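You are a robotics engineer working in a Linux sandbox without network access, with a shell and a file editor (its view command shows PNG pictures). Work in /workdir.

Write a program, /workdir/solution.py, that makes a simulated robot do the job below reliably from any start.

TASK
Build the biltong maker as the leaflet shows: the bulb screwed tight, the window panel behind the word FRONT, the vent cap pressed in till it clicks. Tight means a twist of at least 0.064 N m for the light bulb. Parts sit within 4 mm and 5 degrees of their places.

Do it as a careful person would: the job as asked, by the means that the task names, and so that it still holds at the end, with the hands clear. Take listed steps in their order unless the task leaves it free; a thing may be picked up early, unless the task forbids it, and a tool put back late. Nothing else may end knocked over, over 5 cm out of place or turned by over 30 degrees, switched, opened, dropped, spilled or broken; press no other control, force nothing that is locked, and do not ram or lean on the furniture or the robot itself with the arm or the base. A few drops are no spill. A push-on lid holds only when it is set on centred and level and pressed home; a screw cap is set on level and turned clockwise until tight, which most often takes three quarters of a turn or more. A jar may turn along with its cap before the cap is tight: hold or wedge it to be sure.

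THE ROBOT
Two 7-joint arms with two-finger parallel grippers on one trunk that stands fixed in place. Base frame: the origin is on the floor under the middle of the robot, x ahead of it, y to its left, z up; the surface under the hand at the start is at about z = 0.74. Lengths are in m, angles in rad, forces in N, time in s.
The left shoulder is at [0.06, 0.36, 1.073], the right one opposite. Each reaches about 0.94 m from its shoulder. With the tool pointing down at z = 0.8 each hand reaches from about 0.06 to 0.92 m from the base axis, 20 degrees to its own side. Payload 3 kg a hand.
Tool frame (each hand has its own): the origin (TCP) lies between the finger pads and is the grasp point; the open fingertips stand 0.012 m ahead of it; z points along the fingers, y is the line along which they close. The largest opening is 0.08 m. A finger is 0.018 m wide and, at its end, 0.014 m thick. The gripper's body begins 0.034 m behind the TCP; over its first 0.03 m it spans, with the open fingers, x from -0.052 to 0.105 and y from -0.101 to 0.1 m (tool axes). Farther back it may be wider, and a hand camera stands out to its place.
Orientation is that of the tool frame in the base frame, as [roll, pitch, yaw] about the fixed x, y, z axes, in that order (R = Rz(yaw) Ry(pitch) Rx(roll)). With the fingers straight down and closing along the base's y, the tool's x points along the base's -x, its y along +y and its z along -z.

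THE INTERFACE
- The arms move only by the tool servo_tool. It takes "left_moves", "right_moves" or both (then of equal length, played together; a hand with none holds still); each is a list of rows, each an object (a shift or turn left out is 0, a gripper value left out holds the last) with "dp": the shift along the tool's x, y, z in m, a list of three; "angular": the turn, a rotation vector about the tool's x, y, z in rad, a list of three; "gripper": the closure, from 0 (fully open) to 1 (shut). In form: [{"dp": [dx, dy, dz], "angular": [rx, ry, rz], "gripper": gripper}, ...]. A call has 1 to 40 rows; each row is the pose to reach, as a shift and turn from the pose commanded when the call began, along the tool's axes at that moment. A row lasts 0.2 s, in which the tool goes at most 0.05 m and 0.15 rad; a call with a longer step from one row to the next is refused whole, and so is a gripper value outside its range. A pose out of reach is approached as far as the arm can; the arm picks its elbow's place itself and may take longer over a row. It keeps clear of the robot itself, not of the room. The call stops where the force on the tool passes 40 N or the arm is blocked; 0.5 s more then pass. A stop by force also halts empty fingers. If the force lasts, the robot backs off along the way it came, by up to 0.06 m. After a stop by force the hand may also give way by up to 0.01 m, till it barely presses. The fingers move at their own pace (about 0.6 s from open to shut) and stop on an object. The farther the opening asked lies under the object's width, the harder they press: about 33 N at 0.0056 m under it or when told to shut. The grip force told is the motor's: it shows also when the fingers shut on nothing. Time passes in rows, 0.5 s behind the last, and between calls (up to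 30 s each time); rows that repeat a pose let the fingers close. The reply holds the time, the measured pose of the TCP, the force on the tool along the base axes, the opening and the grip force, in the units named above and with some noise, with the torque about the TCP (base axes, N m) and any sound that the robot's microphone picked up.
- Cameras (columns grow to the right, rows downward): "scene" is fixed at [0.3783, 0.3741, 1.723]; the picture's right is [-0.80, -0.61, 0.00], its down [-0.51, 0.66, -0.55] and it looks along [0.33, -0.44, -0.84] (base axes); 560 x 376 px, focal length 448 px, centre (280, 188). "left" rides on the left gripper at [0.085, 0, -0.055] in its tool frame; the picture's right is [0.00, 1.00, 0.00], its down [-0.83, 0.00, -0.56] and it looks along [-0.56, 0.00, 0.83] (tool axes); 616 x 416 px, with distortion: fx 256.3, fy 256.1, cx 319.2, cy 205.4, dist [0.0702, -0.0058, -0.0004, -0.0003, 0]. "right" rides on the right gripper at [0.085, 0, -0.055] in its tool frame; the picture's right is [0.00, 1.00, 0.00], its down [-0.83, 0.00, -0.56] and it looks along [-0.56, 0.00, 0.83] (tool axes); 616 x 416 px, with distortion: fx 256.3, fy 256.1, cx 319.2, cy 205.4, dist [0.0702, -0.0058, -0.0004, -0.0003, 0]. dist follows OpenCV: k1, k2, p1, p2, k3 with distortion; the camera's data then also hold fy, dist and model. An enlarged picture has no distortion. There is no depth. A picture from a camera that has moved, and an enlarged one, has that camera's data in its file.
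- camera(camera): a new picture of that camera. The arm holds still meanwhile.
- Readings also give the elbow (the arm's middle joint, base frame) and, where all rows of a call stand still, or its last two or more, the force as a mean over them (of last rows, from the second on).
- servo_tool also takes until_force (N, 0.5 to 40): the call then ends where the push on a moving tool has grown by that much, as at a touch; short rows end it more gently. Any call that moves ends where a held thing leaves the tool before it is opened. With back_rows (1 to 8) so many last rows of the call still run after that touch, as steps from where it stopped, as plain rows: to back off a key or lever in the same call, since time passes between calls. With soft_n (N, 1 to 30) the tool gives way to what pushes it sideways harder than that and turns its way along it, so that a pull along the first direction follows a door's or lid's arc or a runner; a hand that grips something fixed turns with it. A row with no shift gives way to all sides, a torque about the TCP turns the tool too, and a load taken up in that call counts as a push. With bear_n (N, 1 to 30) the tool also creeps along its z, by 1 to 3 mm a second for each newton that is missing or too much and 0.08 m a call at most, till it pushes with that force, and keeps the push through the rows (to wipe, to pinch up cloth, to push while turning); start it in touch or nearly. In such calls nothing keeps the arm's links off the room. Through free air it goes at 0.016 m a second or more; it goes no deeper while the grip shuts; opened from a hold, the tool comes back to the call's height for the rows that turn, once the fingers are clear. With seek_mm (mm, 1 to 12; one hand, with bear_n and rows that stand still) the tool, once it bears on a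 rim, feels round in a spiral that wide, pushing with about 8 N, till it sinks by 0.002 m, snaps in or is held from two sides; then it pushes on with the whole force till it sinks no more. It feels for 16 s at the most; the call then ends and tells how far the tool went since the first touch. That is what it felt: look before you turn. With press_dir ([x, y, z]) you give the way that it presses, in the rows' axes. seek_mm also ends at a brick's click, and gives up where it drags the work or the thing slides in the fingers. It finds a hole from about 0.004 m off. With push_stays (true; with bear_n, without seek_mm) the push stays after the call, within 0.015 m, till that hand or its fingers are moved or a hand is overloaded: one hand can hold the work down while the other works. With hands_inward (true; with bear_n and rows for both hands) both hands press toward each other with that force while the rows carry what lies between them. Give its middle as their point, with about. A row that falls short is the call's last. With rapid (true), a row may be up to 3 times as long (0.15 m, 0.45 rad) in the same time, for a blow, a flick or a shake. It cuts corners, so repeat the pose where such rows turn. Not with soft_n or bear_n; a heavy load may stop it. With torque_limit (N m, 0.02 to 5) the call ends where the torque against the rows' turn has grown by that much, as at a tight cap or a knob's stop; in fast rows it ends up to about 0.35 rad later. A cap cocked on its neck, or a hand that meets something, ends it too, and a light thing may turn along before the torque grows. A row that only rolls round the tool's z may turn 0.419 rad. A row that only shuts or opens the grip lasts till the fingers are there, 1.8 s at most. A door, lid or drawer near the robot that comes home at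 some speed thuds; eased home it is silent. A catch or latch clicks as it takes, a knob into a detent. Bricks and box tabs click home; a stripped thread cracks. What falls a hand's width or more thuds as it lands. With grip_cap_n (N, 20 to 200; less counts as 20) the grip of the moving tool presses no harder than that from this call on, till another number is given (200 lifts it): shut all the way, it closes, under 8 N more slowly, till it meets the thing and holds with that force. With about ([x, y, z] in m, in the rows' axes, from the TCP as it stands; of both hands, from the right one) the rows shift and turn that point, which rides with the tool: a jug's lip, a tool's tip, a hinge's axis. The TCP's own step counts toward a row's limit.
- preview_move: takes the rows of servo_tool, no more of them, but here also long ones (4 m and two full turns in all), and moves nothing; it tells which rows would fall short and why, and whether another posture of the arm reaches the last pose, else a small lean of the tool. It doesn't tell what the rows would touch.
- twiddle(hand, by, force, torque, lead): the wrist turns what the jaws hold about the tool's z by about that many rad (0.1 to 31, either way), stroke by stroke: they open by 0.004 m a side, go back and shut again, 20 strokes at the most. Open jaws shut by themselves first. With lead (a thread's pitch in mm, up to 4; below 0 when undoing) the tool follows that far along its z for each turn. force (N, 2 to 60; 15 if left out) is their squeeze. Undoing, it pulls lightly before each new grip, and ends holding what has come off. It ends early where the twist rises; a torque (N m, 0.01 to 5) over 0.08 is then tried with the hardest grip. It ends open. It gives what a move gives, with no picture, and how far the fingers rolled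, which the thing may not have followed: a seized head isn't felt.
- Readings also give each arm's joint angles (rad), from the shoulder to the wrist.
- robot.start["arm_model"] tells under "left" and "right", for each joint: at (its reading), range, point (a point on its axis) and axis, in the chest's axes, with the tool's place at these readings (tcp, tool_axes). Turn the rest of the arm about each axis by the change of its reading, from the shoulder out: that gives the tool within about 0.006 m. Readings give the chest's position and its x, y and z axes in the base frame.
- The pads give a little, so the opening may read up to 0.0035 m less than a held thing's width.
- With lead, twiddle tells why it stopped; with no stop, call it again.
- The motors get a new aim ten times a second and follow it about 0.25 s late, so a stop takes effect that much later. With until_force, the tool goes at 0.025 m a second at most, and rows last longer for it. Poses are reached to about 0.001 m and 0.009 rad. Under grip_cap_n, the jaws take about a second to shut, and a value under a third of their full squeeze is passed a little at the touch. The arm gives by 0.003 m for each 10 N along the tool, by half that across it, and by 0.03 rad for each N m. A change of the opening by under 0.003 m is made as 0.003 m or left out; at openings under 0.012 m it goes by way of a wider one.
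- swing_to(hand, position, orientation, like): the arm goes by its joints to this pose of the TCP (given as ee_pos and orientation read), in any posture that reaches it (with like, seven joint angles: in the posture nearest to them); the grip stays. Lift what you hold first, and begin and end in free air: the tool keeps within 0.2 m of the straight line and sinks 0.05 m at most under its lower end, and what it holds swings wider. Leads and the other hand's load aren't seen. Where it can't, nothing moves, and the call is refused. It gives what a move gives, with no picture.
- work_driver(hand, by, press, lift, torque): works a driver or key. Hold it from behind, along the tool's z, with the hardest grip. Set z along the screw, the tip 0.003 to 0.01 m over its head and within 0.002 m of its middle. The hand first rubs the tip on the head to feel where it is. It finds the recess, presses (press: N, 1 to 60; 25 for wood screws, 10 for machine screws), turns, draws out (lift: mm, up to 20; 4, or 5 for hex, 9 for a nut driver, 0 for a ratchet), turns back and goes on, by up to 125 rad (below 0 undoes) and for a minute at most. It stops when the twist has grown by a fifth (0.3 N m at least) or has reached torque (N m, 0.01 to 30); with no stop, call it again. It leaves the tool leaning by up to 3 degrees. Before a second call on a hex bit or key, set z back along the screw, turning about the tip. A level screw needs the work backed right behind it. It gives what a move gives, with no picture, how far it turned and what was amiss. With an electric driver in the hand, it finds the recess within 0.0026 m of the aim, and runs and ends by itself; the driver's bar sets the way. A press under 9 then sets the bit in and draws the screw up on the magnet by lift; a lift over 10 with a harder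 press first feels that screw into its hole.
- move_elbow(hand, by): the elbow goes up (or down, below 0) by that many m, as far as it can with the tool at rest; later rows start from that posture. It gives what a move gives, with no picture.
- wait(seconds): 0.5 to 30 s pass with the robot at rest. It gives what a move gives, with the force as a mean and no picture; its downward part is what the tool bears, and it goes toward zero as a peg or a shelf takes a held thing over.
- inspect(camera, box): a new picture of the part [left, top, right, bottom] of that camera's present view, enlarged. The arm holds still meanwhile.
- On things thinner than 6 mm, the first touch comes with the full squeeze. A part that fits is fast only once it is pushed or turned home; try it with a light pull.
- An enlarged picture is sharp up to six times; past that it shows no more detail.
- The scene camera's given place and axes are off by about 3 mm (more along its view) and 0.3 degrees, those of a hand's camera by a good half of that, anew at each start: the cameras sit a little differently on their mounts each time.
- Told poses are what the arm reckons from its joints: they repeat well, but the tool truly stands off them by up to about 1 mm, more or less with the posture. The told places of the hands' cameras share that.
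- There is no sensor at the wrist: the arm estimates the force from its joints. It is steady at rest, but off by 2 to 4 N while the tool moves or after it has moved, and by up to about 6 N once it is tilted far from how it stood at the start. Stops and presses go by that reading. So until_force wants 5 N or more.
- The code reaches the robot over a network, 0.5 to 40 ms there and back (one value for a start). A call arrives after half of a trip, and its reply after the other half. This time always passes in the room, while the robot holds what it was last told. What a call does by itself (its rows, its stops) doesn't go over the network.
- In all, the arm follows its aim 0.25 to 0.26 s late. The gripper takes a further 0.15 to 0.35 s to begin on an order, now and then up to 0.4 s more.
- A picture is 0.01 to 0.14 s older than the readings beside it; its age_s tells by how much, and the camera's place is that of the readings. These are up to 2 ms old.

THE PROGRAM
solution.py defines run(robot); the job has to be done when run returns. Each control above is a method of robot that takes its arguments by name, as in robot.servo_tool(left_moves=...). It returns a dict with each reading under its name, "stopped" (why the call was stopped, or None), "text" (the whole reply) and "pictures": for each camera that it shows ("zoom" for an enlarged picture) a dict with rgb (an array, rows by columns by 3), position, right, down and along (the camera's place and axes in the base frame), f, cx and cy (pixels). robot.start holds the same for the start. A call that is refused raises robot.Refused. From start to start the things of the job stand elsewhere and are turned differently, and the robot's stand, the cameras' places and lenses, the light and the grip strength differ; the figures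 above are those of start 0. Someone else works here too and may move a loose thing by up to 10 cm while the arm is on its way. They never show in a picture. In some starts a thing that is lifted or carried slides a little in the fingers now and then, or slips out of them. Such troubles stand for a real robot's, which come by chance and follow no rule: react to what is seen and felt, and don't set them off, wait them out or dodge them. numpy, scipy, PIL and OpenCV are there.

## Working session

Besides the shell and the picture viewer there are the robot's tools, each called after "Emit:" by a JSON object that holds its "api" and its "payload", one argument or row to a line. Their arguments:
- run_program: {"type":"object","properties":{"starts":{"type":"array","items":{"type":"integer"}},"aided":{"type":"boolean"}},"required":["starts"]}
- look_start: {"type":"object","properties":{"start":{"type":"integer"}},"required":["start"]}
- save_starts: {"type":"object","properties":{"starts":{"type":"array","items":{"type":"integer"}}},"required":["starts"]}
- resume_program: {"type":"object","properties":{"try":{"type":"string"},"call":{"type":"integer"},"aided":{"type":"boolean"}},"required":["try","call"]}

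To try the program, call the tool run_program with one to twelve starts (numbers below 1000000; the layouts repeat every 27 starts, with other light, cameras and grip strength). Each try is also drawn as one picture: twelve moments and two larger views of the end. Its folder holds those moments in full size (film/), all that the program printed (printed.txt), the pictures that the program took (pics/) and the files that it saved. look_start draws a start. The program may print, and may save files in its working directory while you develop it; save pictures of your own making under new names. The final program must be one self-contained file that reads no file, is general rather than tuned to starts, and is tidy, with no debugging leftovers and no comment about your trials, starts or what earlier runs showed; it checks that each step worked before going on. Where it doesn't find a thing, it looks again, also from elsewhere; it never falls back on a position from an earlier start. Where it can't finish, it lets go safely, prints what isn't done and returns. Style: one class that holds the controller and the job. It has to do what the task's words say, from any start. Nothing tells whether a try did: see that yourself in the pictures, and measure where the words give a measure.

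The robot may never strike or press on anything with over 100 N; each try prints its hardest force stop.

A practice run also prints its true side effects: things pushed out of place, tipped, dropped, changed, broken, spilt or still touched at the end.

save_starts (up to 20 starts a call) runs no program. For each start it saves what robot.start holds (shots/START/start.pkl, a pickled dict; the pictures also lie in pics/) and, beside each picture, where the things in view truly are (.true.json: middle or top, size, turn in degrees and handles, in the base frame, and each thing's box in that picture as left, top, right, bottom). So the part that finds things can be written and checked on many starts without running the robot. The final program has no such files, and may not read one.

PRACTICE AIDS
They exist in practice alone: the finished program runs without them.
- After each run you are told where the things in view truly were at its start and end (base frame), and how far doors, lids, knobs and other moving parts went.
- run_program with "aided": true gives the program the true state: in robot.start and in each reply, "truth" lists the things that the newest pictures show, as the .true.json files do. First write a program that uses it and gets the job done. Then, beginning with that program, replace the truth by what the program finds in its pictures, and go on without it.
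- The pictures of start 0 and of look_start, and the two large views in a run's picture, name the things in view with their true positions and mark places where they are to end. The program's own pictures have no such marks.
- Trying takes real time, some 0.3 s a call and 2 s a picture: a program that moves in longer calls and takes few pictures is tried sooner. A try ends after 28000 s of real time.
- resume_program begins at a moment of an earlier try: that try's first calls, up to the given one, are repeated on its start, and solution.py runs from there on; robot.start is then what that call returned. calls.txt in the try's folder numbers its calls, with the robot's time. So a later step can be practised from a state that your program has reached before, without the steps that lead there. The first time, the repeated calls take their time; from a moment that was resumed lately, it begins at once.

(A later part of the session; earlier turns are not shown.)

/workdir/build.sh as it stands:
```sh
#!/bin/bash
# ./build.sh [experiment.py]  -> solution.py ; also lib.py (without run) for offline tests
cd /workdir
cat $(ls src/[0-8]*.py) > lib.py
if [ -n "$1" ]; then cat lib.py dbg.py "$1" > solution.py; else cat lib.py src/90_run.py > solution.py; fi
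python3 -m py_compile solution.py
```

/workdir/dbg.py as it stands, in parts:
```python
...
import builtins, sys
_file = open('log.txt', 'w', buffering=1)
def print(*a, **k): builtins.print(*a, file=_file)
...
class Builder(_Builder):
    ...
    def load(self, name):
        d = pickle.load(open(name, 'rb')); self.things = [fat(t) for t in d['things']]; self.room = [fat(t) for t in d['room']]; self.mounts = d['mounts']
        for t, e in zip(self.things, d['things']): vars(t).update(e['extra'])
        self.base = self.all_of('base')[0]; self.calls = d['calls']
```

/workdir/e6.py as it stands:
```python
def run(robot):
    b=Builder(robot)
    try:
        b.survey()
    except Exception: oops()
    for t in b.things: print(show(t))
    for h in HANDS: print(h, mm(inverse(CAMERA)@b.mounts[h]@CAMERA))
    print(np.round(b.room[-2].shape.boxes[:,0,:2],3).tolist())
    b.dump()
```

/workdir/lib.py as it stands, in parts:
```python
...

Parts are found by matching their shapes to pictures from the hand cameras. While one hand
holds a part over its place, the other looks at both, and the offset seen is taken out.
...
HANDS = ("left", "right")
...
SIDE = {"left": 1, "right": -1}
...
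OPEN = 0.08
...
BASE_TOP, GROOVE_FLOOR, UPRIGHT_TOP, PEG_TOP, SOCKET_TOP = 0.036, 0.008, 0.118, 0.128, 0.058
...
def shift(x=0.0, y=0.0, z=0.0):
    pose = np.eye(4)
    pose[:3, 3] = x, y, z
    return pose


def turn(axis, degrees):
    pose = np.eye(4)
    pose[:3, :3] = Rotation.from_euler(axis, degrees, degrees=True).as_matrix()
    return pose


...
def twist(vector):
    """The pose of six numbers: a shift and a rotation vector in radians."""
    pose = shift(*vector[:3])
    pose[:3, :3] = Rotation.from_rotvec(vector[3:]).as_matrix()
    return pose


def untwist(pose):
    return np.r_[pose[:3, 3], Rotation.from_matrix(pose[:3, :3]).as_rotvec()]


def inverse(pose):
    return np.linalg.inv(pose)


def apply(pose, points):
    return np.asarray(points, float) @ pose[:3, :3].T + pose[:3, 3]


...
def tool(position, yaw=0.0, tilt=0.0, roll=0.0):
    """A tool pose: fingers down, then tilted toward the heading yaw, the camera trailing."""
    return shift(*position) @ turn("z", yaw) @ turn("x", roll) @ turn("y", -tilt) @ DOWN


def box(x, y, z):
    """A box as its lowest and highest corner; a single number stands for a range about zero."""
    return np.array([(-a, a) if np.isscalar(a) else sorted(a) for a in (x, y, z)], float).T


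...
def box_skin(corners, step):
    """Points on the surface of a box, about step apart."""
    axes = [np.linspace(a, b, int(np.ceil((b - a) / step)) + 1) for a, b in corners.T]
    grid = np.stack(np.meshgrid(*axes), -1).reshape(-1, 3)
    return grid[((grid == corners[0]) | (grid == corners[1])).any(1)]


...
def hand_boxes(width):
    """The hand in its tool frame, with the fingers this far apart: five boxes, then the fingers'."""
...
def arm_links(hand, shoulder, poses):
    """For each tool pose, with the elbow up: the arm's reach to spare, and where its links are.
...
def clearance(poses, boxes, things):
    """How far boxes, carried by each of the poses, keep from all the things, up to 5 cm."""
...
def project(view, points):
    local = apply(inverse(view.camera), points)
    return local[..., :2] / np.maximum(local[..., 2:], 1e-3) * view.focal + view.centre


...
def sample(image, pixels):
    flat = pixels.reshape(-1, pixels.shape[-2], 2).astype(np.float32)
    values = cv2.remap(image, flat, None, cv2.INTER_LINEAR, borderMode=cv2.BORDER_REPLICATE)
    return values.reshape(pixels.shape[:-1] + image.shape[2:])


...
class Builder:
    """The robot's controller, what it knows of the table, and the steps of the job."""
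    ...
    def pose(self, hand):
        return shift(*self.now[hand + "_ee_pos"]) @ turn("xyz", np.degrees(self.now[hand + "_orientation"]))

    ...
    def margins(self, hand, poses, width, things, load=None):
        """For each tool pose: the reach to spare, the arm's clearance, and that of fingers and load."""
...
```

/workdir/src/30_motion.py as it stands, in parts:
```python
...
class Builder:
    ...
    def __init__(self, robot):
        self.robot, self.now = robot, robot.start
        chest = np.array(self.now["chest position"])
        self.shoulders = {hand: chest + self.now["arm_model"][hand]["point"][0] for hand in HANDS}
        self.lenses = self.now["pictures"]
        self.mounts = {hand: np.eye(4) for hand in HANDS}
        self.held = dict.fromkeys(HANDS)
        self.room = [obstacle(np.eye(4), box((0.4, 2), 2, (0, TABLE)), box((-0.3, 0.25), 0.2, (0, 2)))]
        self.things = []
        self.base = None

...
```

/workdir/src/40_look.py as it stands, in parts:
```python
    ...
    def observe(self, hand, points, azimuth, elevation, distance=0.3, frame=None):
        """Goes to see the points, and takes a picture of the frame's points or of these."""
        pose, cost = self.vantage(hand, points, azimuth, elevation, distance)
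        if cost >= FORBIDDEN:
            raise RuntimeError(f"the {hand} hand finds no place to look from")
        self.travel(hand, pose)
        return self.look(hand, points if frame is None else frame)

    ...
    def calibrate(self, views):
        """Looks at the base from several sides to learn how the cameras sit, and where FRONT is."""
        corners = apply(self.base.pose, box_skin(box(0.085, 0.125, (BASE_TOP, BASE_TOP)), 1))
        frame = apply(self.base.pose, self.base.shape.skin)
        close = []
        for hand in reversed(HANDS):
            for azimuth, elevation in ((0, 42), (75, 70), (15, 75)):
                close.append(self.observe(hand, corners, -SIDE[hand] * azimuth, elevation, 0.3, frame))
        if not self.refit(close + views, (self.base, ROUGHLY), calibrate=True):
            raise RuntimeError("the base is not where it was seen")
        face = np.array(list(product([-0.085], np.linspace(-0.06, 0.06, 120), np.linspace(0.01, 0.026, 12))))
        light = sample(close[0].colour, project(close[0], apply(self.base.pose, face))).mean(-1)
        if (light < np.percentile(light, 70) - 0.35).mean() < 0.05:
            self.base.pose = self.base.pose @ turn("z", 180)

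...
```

```bash
cd /workdir && cat $(ls -d runs/*start33 | tail -1)/log.txt
```

```text
  [3] t=8 travel left [ 0.6   0.27  1.23  0.    0.   -8.  ] miss [ 0.1 -0.8  0.7]mm [-0.25 -0.04  0.32]deg cpu 0.0
  [5] t=10 travel right [ 0.6  -0.4   1.23  0.    0.   -8.  ] miss [ 0.2 -0.7 -0.7]mm [-0.08  0.19 -0.09]deg cpu 0.0
  [7] t=12 travel right [ 0.62 -0.1   1.23  0.    0.   -8.  ] miss [-0.6  1.   1.4]mm [-0.09 -0.09 -0.03]deg cpu 0.0
   route lack right 0.0104 [ 0.62 -0.1   1.23  0.02  0.09 -7.91] -> [ 0.75 -0.15  1.01 75.    0.   32.  ]
  [9] t=25 travel right [ 0.75 -0.15  1.01 75.    0.   32.  ] miss [-0.5 -0.4 -1.1]mm [0.36 0.2  0.07]deg cpu 0.8
  [11] t=26 travel right [ 0.8  -0.16  1.01 90.    0.   32.  ] miss [ 0.5 -0.1  0.1]mm [-0.2  -0.03 -0.09]deg cpu 0.0
  [13] t=28 travel right [ 0.8  -0.16  1.01 90.    0.   32.  ] miss [ 0.5 -0.2  0.1]mm [-0.09 -0.09  0.01]deg cpu 0.0
  [15] t=32 travel left [  0.75   0.21   1.1  -75.     0.    20.  ] miss [-0.4 -0.1 -0. ]mm [ 0.18 -0.17 -0.08]deg cpu 0.0
  [17] t=34 travel left [  0.8    0.16   1.04 -90.     0.    20.  ] miss [0.2 0.1 0.5]mm [-0.1   0.   -0.01]deg cpu 0.0
  [19] t=35 travel left [  0.8    0.16   1.04 -90.     0.    20.  ] miss [ 0.2  0.1 -0.8]mm [-0.25  0.   -0.12]deg cpu 0.0
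  [20] fit1 base [0.7954 0.0296 0.7399] ypr [ 0.05 -0.05  0.04] q 0.52 moved [-1.7 -0.9 -0.2]mm [ 0.01 -0.03  0.04]deg
  [21] t=40 travel left [ 0.65  0.35  1.15 -4.09  0.    5.  ] miss [-0.4  0.5 -1. ]mm [ 0.02  0.19 -0.11]deg cpu 0.0
  [23] t=41 travel left [ 0.67  0.29  1.15 25.91  0.    5.  ] miss [ 0.4 -0.7  0.4]mm [-0.09  0.19  0.03]deg cpu 0.0
  [24] fit2 holder [0.8183 0.3554 0.74  ] ypr [ 1.589e+01 -1.000e-02  1.000e-02] q 0.61 moved [-1.9 -0.7 -0.1]mm [ 0.01 -0.01 -0.02]deg
base [0.7954 0.0296 0.7399] ypr [-1.7995e+02  5.0000e-02 -4.0000e-02] q 0.52
lid [ 0.8944 -0.2937  0.7406] ypr [-7.94 -0.02  0.  ] q 0.57
holder [0.8183 0.3554 0.74  ] ypr [ 1.589e+01 -1.000e-02  1.000e-02] q 0.61
pan [ 0.6867 -0.3136  0.7398] ypr [-16.48   0.    -0.  ] q 0.52
rest [0.6413 0.0461 0.7402] ypr [-0.94  0.   -0.  ] q 0.46
rod [0.6678 0.0435 0.76  ] ypr [-1.01  0.    0.  ] q 0.46
rod [0.6351 0.0441 0.76  ] ypr [-1.48  0.    0.  ] q 0.36
rod [0.5971 0.0448 0.7599] ypr [-0.98  0.    0.  ] q 0.37
bulb [0.6138 0.2605 0.7445] ypr [ 0. -0. -0.] q 0.59
cap [ 0.651  -0.1234  0.74  ] ypr [0.01 0.   0.  ] q 0.54
gauze [0.8404 0.2806 0.7476] ypr [15.84 -0.   -1.71] q 0.57
window [0.8258 0.3299 0.7477] ypr [ 1.584e+01  1.000e-02 -1.740e+00] q 0.57
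gauze [0.8121 0.3808 0.7475] ypr [ 1.596e+01 -1.000e-02 -1.680e+00] q 0.60
back [0.7974 0.4303 0.7474] ypr [16.04  0.03 -1.71] q 0.50
left [-0.1  1.9 -3. ]mm [ 0.3  -0.08  0.03]deg
right [ 0.7  0.8 -0.1]mm [ 0.26 -0.21 -0.08]deg
[[-1.0, 0.675], [1.03, -0.07], [1.05, -0.07], [1.07, -0.07], [1.03, -0.17], [1.05, -0.17], [1.07, -0.17], [1.025, -0.27], [1.045, -0.27], [1.065, -0.27], [1.025, -0.37], [1.045, -0.37], [1.065, -0.37], [1.025, -0.47], [1.045, -0.47], [1.065, -0.47]]
```

```bash
cd /workdir && cat > off.py <<'E'
"offline helpers: a Builder on a kinematic fake robot"
import sys,pickle,os,glob
sys.path.insert(0,'/workdir')
src=open('/workdir/lib.py').read()+open('/workdir/dbg.py').read().replace("open('log.txt', 'w', buffering=1)","sys.stdout")
exec(compile(src,'sol','exec'),globals())
class Fake:
    Refused=ValueError
    def __init__(s,start):
        s.start=dict(start);s.now=dict(start);s.now['text']='';s.now['stopped']=None;s.paths=[]
    def T(s,h): return shift(*s.now[h+'_ee_pos'])@turn('xyz',np.degrees(s.now[h+'_orientation']))
    def put(s,h,T):
        s.now[h+'_ee_pos']=T[:3,3].tolist();s.now[h+'_orientation']=Rotation.from_matrix(T[:3,:3]).as_euler('xyz').tolist()
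    def servo_tool(s,left_moves=None,right_moves=None,**k):
        for h,rows in(('left',left_moves),('right',right_moves)):
            if not rows: continue
            assert len(rows)<=40
            A=s.T(h);prev=np.eye(4)
            for r in rows:
                D=twist(np.r_[r.get('dp',[0,0,0]),r.get('angular',[0,0,0])]);e=untwist(inverse(prev)@D);prev=D
                assert np.linalg.norm(e[:3])<=0.05 and np.linalg.norm(e[3:])<=0.15,e
                if 'gripper' in r: s.now[h+'_width']=0.08*(1-r['gripper'])
            s.put(h,A@D);s.now['t']+=0.2*len(rows)+0.5
        return dict(s.now)
def offline(path):
    d=pickle.load(open(path,'rb'));st=dict(d['start']);st['pictures']=pickle.load(open('/workdir/shots/0/start.pkl','rb'))['pictures']
    b=Builder(Fake(st));b.load(path);return b
def last(s): return sorted(glob.glob(f'/workdir/runs/*_start{s}'))[-1]
E
cat > w/t5.py <<'E'
import sys;sys.path.insert(0,'/workdir')
from off import *
b=offline(last(33)+'/state.pkl')
for h in HANDS:
  for P in (tool((.66,.03,.96),0,14),tool((.66,-.03,.98),15,14),tool((.62,-.1,1.23),0,-8),tool((.75,-.15,1.01),75,32)):
    print(h,[m.round(3) for m in b.margins(h,P[None],OPEN,b.things)])
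P=tool((.66,.03,.96),0,14)[None]
sp,links=arm_links('right',b.shoulders['right'],P)
for o in b.room: print([clearance(p,c[None],[o]) for p,c in links],clearance(P,hand_boxes(.08),[o]))
E
python3 w/t5.py
```

```text
left [array([0.115]), array([-0.049]), array([0.05])]
left [array([0.116]), array([-0.071]), array([0.05])]
left [array([-0.038]), array([-0.057]), array([0.05])]
left [array([-0.11]), array([0.006]), array([0.05])]
right [array([0.123]), array([-0.068]), array([0.05])]
right [array([0.115]), array([-0.045]), array([0.05])]
right [array([0.049]), array([-0.019]), array([0.05])]
right [array([0.127]), array([0.033]), array([0.05])]
[array([0.05]), array([-0.06754148])] [0.05]
[array([0.05]), array([0.05])] [0.05]
[array([0.05]), array([0.05])] [0.05]
```

```bash
cd /workdir && python3 - <<'E'
p='/workdir/src/30_motion.py';s=open(p).read()
s=s.replace(", box((-0.3, 0.25), 0.2, (0, 2)))]",")]")
open(p,'w').write(s)
p='/workdir/src/40_look.py';s=open(p).read()
s=s.replace('''        corners = apply(self.base.pose, box_skin(box(0.085, 0.125, (BASE_TOP, BASE_TOP)), 1))
''','''        socket = apply(self.base.pose, [(0, 0, UPRIGHT_TOP - 0.03)])
''').replace("self.observe(hand, corners, -SIDE[hand] * azimuth, elevation, 0.3, frame)","self.observe(hand, socket, -SIDE[hand] * azimuth, elevation, 0.28, frame)")
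s=s.replace("((0, 42), (75, 70), (15, 75))","((15, 75), (80, 55), (0, 40))")
s=s.replace("sample(close[0].colour, project(close[0],","sample(close[-1].colour, project(close[-1],")
open(p,'w').write(s)
E
./build.sh e6.py
```

```text
(no output)
```

Emit:
{"api": "run_program", "payload": {
  "starts": [27,33,53,42]
}}

```text
start 27: the program ran to its end; ended at 45 s after 25 calls; force stops 0; side effects: none; picture: runs/012_start27/film.png
truly, at the start (base frame, m): back panel middle [0.799, 0.269, 0.866], turned -7.0 degrees; window panel middle [0.787, 0.166, 0.866], turned -7.0 degrees; gauze panel middle [0.794, 0.223, 0.865], turned -7.0 degrees; gauze panel middle [0.782, 0.12, 0.865], turned -7.0 degrees; drip pan middle [0.536, -0.468, 0.749], turned -83.0 degrees; hanging rod middle [0.489, -0.103, 0.76], turned -97.0 degrees; hanging rod middle [0.523, -0.107, 0.76], turned -97.0 degrees; hanging rod middle [0.558, -0.112, 0.76], turned -97.0 degrees; vented lid middle [0.708, -0.428, 0.758], turned -87.0 degrees; light bulb middle [0.594, 0.094, 0.78], turned -79.0 degrees; vent cap middle [0.551, -0.305, 0.752], turned -87.0 degrees; bulb stand middle [0.594, 0.094, 0.752], turned -79.0 degrees; panel holder middle [0.79, 0.188, 0.758], turned -97.0 degrees; grooved base middle [0.695, -0.12, 0.804], turned -90.0 degrees; rod rest middle [0.523, -0.107, 0.75], turned -97.0 degrees
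truly, at the end (base frame, m): back panel middle [0.799, 0.269, 0.866], turned -7.0 degrees; window panel middle [0.787, 0.166, 0.866], turned -7.0 degrees; gauze panel middle [0.794, 0.223, 0.865], turned -7.0 degrees; gauze panel middle [0.782, 0.12, 0.865], turned -7.0 degrees; drip pan middle [0.536, -0.468, 0.749], turned -83.0 degrees; hanging rod middle [0.489, -0.103, 0.76], turned -97.0 degrees; hanging rod middle [0.523, -0.107, 0.76], turned -97.0 degrees; hanging rod middle [0.558, -0.112, 0.76], turned -97.0 degrees; vented lid middle [0.708, -0.428, 0.758], turned -87.0 degrees; light bulb middle [0.594, 0.094, 0.78], turned -79.0 degrees; vent cap middle [0.551, -0.305, 0.752], turned -87.0 degrees; bulb stand middle [0.594, 0.094, 0.752], turned -79.0 degrees; panel holder middle [0.79, 0.188, 0.758], turned -97.0 degrees

start 33: the program ran to its end; ended at 47 s after 25 calls; force stops 0; side effects: none; picture: runs/012_start33/film.png
truly, at the start (base frame, m): back panel middle [0.795, 0.435, 0.866], turned 16.0 degrees; window panel middle [0.824, 0.335, 0.866], turned 16.0 degrees; gauze panel middle [0.808, 0.39, 0.865], turned 16.0 degrees; gauze panel middle [0.837, 0.29, 0.865], turned 16.0 degrees; drip pan middle [0.694, -0.316, 0.749], turned -106.0 degrees; hanging rod middle [0.597, 0.045, 0.76], turned -91.0 degrees; hanging rod middle [0.632, 0.044, 0.76], turned -91.0 degrees; hanging rod middle [0.667, 0.043, 0.76], turned -91.0 degrees; vented lid middle [0.893, -0.294, 0.758], turned 82.0 degrees; light bulb middle [0.612, 0.261, 0.78], turned -71.0 degrees; vent cap middle [0.649, -0.125, 0.752], turned -94.0 degrees
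truly, at the end (base frame, m): back panel middle [0.795, 0.435, 0.866], turned 16.0 degrees; window panel middle [0.824, 0.335, 0.866], turned 16.0 degrees; gauze panel middle [0.808, 0.39, 0.865], turned 16.0 degrees; gauze panel middle [0.837, 0.29, 0.865], turned 16.0 degrees; drip pan middle [0.694, -0.316, 0.749], turned -106.0 degrees; hanging rod middle [0.597, 0.045, 0.76], turned -91.0 degrees; hanging rod middle [0.632, 0.044, 0.76], turned -91.0 degrees; hanging rod middle [0.667, 0.043, 0.76], turned -91.0 degrees; vented lid middle [0.893, -0.294, 0.758], turned 82.0 degrees; light bulb middle [0.612, 0.261, 0.78], turned -71.0 degrees; vent cap middle [0.649, -0.125, 0.752], turned -94.0 degrees; bulb stand middle [0.612, 0.261, 0.752], turned -71.0 degrees; panel holder middle [0.818, 0.357, 0.758], turned -74.0 degrees

start 53: the program ran to its end; ended at 44 s after 25 calls; force stops 0; side effects: none; picture: runs/012_start53/film.png
truly, at the start (base frame, m): back panel middle [0.838, 0.216, 0.866], turned -7.0 degrees; window panel middle [0.825, 0.113, 0.866], turned -7.0 degrees; gauze panel middle [0.832, 0.17, 0.865], turned -7.0 degrees; gauze panel middle [0.82, 0.067, 0.865], turned -7.0 degrees; drip pan middle [0.607, -0.464, 0.749], turned -20.0 degrees; hanging rod middle [0.53, -0.11, 0.76], turned -89.0 degrees; hanging rod middle [0.565, -0.109, 0.76], turned -89.0 degrees; hanging rod middle [0.6, -0.108, 0.76], turned -89.0 degrees; vented lid middle [0.824, -0.447, 0.758], turned -89.0 degrees; light bulb middle [0.589, 0.107, 0.78], turned -72.0 degrees; vent cap middle [0.632, -0.329, 0.752], turned -88.0 degrees; bulb stand middle [0.589, 0.107, 0.752], turned -72.0 degrees; panel holder middle [0.828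, 0.135, 0.758], turned -97.0 degrees; rod rest middle [0.564, -0.109, 0.75], turned -89.0 degrees; grooved base middle [0.745, -0.12, 0.804], turned -90.0 degrees
truly, at the end (base frame, m): back panel middle [0.838, 0.216, 0.866], turned -7.0 degrees; window panel middle [0.825, 0.113, 0.866], turned -7.0 degrees; gauze panel middle [0.832, 0.17, 0.865], turned -7.0 degrees; gauze panel middle [0.82, 0.067, 0.865], turned -7.0 degrees; drip pan middle [0.607, -0.464, 0.749], turned -20.0 degrees; hanging rod middle [0.53, -0.11, 0.76], turned -89.0 degrees; hanging rod middle [0.565, -0.109, 0.76], turned -89.0 degrees; hanging rod middle [0.6, -0.108, 0.76], turned -89.0 degrees; vented lid middle [0.824, -0.447, 0.758], turned -89.0 degrees; light bulb middle [0.589, 0.107, 0.78], turned -72.0 degrees; vent cap middle [0.632, -0.329, 0.752], turned -88.0 degrees; bulb stand middle [0.589, 0.107, 0.752], turned -72.0 degrees; panel holder middle [0.828, 0.135, 0.758], turned -97.0 degrees; rod rest middle [0.564, -0.109, 0.75], turned -89.0 degrees; grooved base middle [0.745, -0.12, 0.804], turned -90.0 degrees

start 42: the program ran to its end; ended at 43 s after 25 calls; force stops 0; side effects: none; picture: runs/012_start42/film.png
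truly, at the start (base frame, m): back panel middle [0.785, 0.25, 0.866], turned 25.0 degrees; window panel middle [0.829, 0.156, 0.866], turned 25.0 degrees; gauze panel middle [0.805, 0.208, 0.865], turned 25.0 degrees; gauze panel middle [0.849, 0.114, 0.865], turned 25.0 degrees; drip pan middle [0.643, -0.44, 0.749], turned -84.0 degrees; hanging rod middle [0.594, -0.116, 0.76], turned -89.0 degrees; hanging rod middle [0.629, -0.115, 0.76], turned -89.0 degrees; hanging rod middle [0.664, -0.115, 0.76], turned -89.0 degrees; vented lid middle [0.814, -0.419, 0.758], turned -90.0 degrees; light bulb middle [0.617, 0.059, 0.78], turned -85.0 degrees; vent cap middle [0.62, -0.273, 0.752], turned 180.0 degrees; bulb stand middle [0.617, 0.059, 0.752], turned -85.0 degrees; rod rest middle [0.628, -0.115, 0.75], turned -89.0 degrees
truly, at the end (base frame, m): back panel middle [0.785, 0.25, 0.866], turned 25.0 degrees; window panel middle [0.829, 0.156, 0.866], turned 25.0 degrees; gauze panel middle [0.805, 0.208, 0.865], turned 25.0 degrees; gauze panel middle [0.849, 0.114, 0.865], turned 25.0 degrees; drip pan middle [0.643, -0.44, 0.749], turned -84.0 degrees; hanging rod middle [0.594, -0.116, 0.76], turned -89.0 degrees; hanging rod middle [0.629, -0.115, 0.76], turned -89.0 degrees; hanging rod middle [0.664, -0.115, 0.76], turned -89.0 degrees; vented lid middle [0.814, -0.419, 0.758], turned -90.0 degrees; light bulb middle [0.617, 0.059, 0.78], turned -85.0 degrees; vent cap middle [0.62, -0.273, 0.752], turned 180.0 degrees; bulb stand middle [0.617, 0.059, 0.752], turned -85.0 degrees; panel holder middle [0.82, 0.176, 0.758], turned -65.0 degrees; grooved base middle [0.795, -0.12, 0.804], turned -90.0 degrees; rod rest middle [0.628, -0.115,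 0.75], turned -89.0 degrees
```

```bash
cd /workdir && for d in runs/012*; do echo $d; grep -v "travel" $d/log.txt; done; grep travel runs/012_start42/log.txt
```

```text
runs/012_start27
  [21] fit1 base [ 0.6949 -0.1199  0.7401] ypr [ 0.16 -0.04  0.02] q 0.51 moved [-0.7 -0.7 -0. ]mm [ 0.   -0.02 -0.07]deg
  [25] fit2 holder [0.7883 0.188  0.7403] ypr [-6.63 -0.    0.02] q 0.56 moved [-0.8 -1.1  0.1]mm [ 0.01 -0.   -0.16]deg
base [ 0.6949 -0.1199  0.7401] ypr [ 0.16 -0.04  0.02] q 0.51
lid [ 0.7092 -0.4277  0.7406] ypr [ 3.27 -0.01 -0.  ] q 0.55
holder [0.7883 0.188  0.7403] ypr [-6.63 -0.    0.02] q 0.56
pan [ 0.5374 -0.4701  0.7402] ypr [ 6.73 -0.    0.  ] q 0.42
rest [ 0.5159 -0.1062  0.7401] ypr [-6.88  0.    0.  ] q 0.52
rod [ 0.4891 -0.1048  0.7602] ypr [-6.89 -0.    0.  ] q 0.44
rod [ 0.5576 -0.1128  0.7601] ypr [-7.02 -0.    0.  ] q 0.35
rod [ 0.522  -0.1079  0.7602] ypr [-7.5 -0.   0. ] q 0.32
bulb [0.5943 0.0941 0.7441] ypr [-0.  0. -0.] q 0.62
cap [ 0.5528 -0.3052  0.7401] ypr [-0.07  0.    0.  ] q 0.47
gauze [0.7801 0.1108 0.7477] ypr [-6.7   0.02 -1.74] q 0.49
window [0.7858 0.1618 0.7478] ypr [-6.65  0.05 -1.75] q 0.54
gauze [0.7918 0.2138 0.748 ] ypr [-6.67  0.01 -1.78] q 0.50
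back [0.7976 0.2655 0.7477] ypr [-6.46  0.04 -1.64] q 0.47
left [-0.2  0.6 -4.3]mm [0.16 0.08 0.02]deg
right [0.5 0.3 0.6]mm [ 0.14 -0.13  0.09]deg
[[-1.0, 0.525], [0.915, -0.119], [0.935, -0.119], [0.955, -0.119], [0.905, -0.219], [0.925, -0.219], [0.945, -0.219], [0.895, -0.319], [0.915, -0.319], [0.935, -0.319], [0.885, -0.419], [0.905, -0.419], [0.925, -0.419], [0.88, -0.519], [0.9, -0.519], [0.92, -0.519], [0.88, -0.619], [0.9, -0.619], [0.92, -0.619], [1.145, -0.719], [1.165, -0.719], [1.185, -0.719]]
runs/012_start33
  [21] fit1 base [0.7957 0.0293 0.7398] ypr [-0.02 -0.06  0.05] q 0.54 moved [-1.3 -1.2 -0.1]mm [ 0.03 -0.04 -0.05]deg
  [25] fit2 holder [0.8186 0.3558 0.7401] ypr [ 1.581e+01 -2.000e-02  1.000e-02] q 0.60 moved [-1.3 -0.6 -0. ]mm [ 0.01 -0.02 -0.08]deg
base [0.7957 0.0293 0.7398] ypr [-0.02 -0.06  0.05] q 0.54
lid [ 0.8944 -0.2938  0.7404] ypr [-7.91 -0.02 -0.  ] q 0.56
holder [0.8186 0.3558 0.7401] ypr [ 1.581e+01 -2.000e-02  1.000e-02] q 0.60
pan [ 0.6867 -0.3138  0.7396] ypr [-16.34  -0.    -0.  ] q 0.51
rest [0.6412 0.0454 0.7403] ypr [-0.51  0.    0.  ] q 0.49
rod [0.6678 0.0417 0.76  ] ypr [-0.88  0.    0.  ] q 0.44
rod [0.6314 0.0424 0.76  ] ypr [-1.01  0.    0.  ] q 0.35
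rod [0.597  0.0429 0.76  ] ypr [-0.37 -0.   -0.  ] q 0.35
bulb [0.6135 0.2608 0.7444] ypr [ 0. -0. -0.] q 0.59
cap [ 0.6512 -0.1235  0.7398] ypr [0.01 0.   0.  ] q 0.55
gauze [0.8403 0.2811 0.7479] ypr [15.8  -0.03 -1.63] q 0.57
window [0.826  0.3303 0.748 ] ypr [15.78 -0.02 -1.69] q 0.58
gauze [0.8123 0.3812 0.7479] ypr [15.91 -0.04 -1.64] q 0.61
back [0.7975 0.4306 0.7477] ypr [15.98  0.   -1.7 ] q 0.51
left [ 0.3  0.9 -3.2]mm [ 0.16 -0.05  0.12]deg
right [0.8 0.7 1. ]mm [ 0.25 -0.2  -0.05]deg
[[-1.0, 0.675], [1.03, -0.07], [1.05, -0.07], [1.07, -0.07], [1.03, -0.17], [1.05, -0.17], [1.07, -0.17], [1.025, -0.27], [1.045, -0.27], [1.065, -0.27], [1.025, -0.37], [1.045, -0.37], [1.065, -0.37], [1.025, -0.47], [1.045, -0.47], [1.065, -0.47]]
runs/012_start42
  [21] fit1 base [ 0.7946 -0.1194  0.7394] ypr [ 0.06 -0.03 -0.03] q 0.51 moved [-0.2  3.4 -0.1]mm [-0.01 -0.    0.06]deg
  [25] fit2 holder [0.8187 0.1761 0.7396] ypr [ 2.552e+01 -0.000e+00  1.000e-02] q 0.51 moved [ 4.5  4.7 -0.5]mm [ 0.01 -0.01  0.1 ]deg
base [ 0.7946 -0.1194  0.7394] ypr [ 0.06 -0.03 -0.03] q 0.51
lid [ 0.8132 -0.4256  0.7411] ypr [ 0.39 -0.02 -0.01] q 0.44
holder [0.8187 0.1761 0.7396] ypr [ 2.552e+01 -0.000e+00  1.000e-02] q 0.51
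pan [ 0.6408 -0.445   0.7405] ypr [ 5.65 -0.   -0.  ] q 0.62
rest [ 0.6367 -0.1198  0.7401] ypr [1.47 0.   0.  ] q 0.49
rod [ 0.5935 -0.1182  0.746 ] ypr [ 1.49 -0.    0.  ] q 0.44
rod [ 0.6627 -0.1178  0.76  ] ypr [ 0.74  0.   -0.  ] q 0.35
rod [ 0.6263 -0.1187  0.76  ] ypr [ 0.73  0.   -0.  ] q 0.35
bulb [0.6161 0.055  0.7439] ypr [0. 0. 0.] q 0.41
cap [ 0.6197 -0.2801  0.7401] ypr [-0.01  0.    0.  ] q 0.42
gauze [0.8535 0.106  0.7469] ypr [25.44 -0.   -1.76] q 0.51
window [0.8309 0.1528 0.7469] ypr [ 2.551e+01  2.000e-02 -1.650e+00] q 0.63
gauze [0.8085 0.2002 0.747 ] ypr [ 2.557e+01 -1.000e-02 -1.700e+00] q 0.59
back [0.7861 0.2467 0.7467] ypr [25.6   0.03 -1.74] q 0.54
left [-1.6  0.4 -1.5]mm [ 0.11  0.04 -0.06]deg
right [1.5 0.4 3.5]mm [0.08 0.32 0.2 ]deg
[[-1.0, 0.525], [0.98, -0.123], [1.0, -0.123], [1.02, -0.123], [0.965, -0.223], [0.985, -0.223], [1.005, -0.223], [0.95, -0.323], [0.97, -0.323], [0.99, -0.323], [0.94, -0.423], [0.96, -0.423], [0.98, -0.423], [1.045, -0.523], [1.065, -0.523], [1.085, -0.523]]
runs/012_start53
  [21] fit1 base [ 0.7454 -0.1202  0.7404] ypr [-0.07 -0.03 -0.02] q 0.62 moved [-0.3 -1.2 -0.1]mm [-0.02 -0.    0.06]deg
  [25] fit2 holder [0.8279 0.1347 0.74  ] ypr [-6.97 -0.02  0.01] q 0.71 moved [-0.6 -1.8 -0.3]mm [ 0.01 -0.01 -0.  ]deg
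base [ 0.7454 -0.1202  0.7404] ypr [-0.07 -0.03 -0.02] q 0.62
lid [ 0.8245 -0.4471  0.7406] ypr [ 0.65 -0.01 -0.01] q 0.58
holder [0.8279 0.1347 0.74  ] ypr [-6.97 -0.02  0.01] q 0.71
pan [ 0.6059 -0.4639  0.739 ] ypr [ 7.004e+01 -1.000e-02  1.000e-02] q 0.65
rest [ 0.572  -0.1072  0.7405] ypr [ 1.15 -0.    0.  ] q 0.60
rod [ 0.5303 -0.1068  0.7601] ypr [ 1.34  0.   -0.  ] q 0.49
rod [ 0.5646 -0.1061  0.7601] ypr [ 0.47  0.   -0.  ] q 0.41
rod [ 0.5997 -0.1053  0.76  ] ypr [ 1.13  0.   -0.  ] q 0.39
bulb [0.5894 0.1086 0.7442] ypr [ 0. -0. -0.] q 0.64
cap [ 0.6331 -0.3285  0.7402] ypr [0. 0. 0.] q 0.54
gauze [0.8193 0.0568 0.7479] ypr [-6.96 -0.01 -1.85] q 0.56
window [0.8253 0.1087 0.7475] ypr [-6.95 -0.01 -1.65] q 0.62
gauze [0.8321 0.1604 0.7477] ypr [-6.85 -0.02 -1.81] q 0.57
back [0.8379 0.2117 0.7475] ypr [-6.92  0.01 -1.88] q 0.56
left [-1.3  1.2  1.4]mm [ 0.07  0.03 -0.05]deg
right [-1.2  0.1  1.1]mm [ 0.14 -0.04 -0.09]deg
[[-1.0, 0.53], [0.955, -0.119], [0.975, -0.119], [0.995, -0.119], [0.955, -0.219], [0.975, -0.219], [0.995, -0.219], [0.955, -0.319], [0.975, -0.319], [0.995, -0.319], [0.955, -0.419], [0.975, -0.419], [0.995, -0.419], [0.95, -0.519], [0.97, -0.519], [0.99, -0.519], [1.17, -0.619], [1.19, -0.619], [1.21, -0.619], [1.195, -0.719], [1.215, -0.719], [1.235, -0.719]]
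  [3] t=6 travel left [ 0.6   0.27  1.23  0.    0.   -8.  ] miss [-0.5 -0.1 -0.4]mm [ 0.05 -0.09  0.26]deg cpu 0.0
  [5] t=7 travel right [ 0.6  -0.4   1.23  0.    0.   -8.  ] miss [ 0.3 -0.3  0.7]mm [-0.1  -0.21  0.09]deg cpu 0.0
  [7] t=10 travel right [ 0.62 -0.1   1.23  0.    0.   -8.  ] miss [ 0.8  0.7 -0.1]mm [ 0.29  0.31 -0.2 ]deg cpu 0.0
  [9] t=18 travel right [ 0.75 -0.14  1.01 15.    0.   -7.  ] miss [-0.6 -0.4  0.1]mm [-0.27 -0.12  0.07]deg cpu 0.0
  [11] t=21 travel right [ 0.78 -0.21  1.   80.    0.    5.  ] miss [-0.3  0.3  0.7]mm [0.11 0.19 0.21]deg cpu 0.0
  [13] t=25 travel right [ 0.67 -0.12  0.98  0.    0.   17.  ] miss [ 0.4 -0.6 -1.3]mm [-0.2   0.1   0.02]deg cpu 0.0
  [16] t=32 travel left [  0.72  -0.1    1.02 -15.     0.    20.  ] miss [-0.5 -0.2 -0.3]mm [-0.01  0.12 -0.28]deg cpu 0.1
  [18] t=34 travel left [ 7.60e-01 -5.00e-02  1.02e+00 -6.50e+01  0.00e+00  2.00e+01] miss [ 0.   0.4 -0. ]mm [-0.02 -0.11  0.01]deg cpu 0.0
  [20] t=37 travel left [ 0.67 -0.12  0.98  0.    0.   17.  ] miss [0.3 0.1 0.3]mm [-0.08 -0.13  0.03]deg cpu 0.0
  [22] t=41 travel left [0.65 0.14 1.15 5.42 0.   5.  ] miss [-0.4  0.4 -0.6]mm [-0.    0.02  0.23]deg cpu 0.0
  [24] t=43 travel left [ 0.68  0.08  1.15 35.42  0.    5.  ] miss [-0.5 -0.5  0.3]mm [-0.21  0.02 -0.08]deg cpu 0.0
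```

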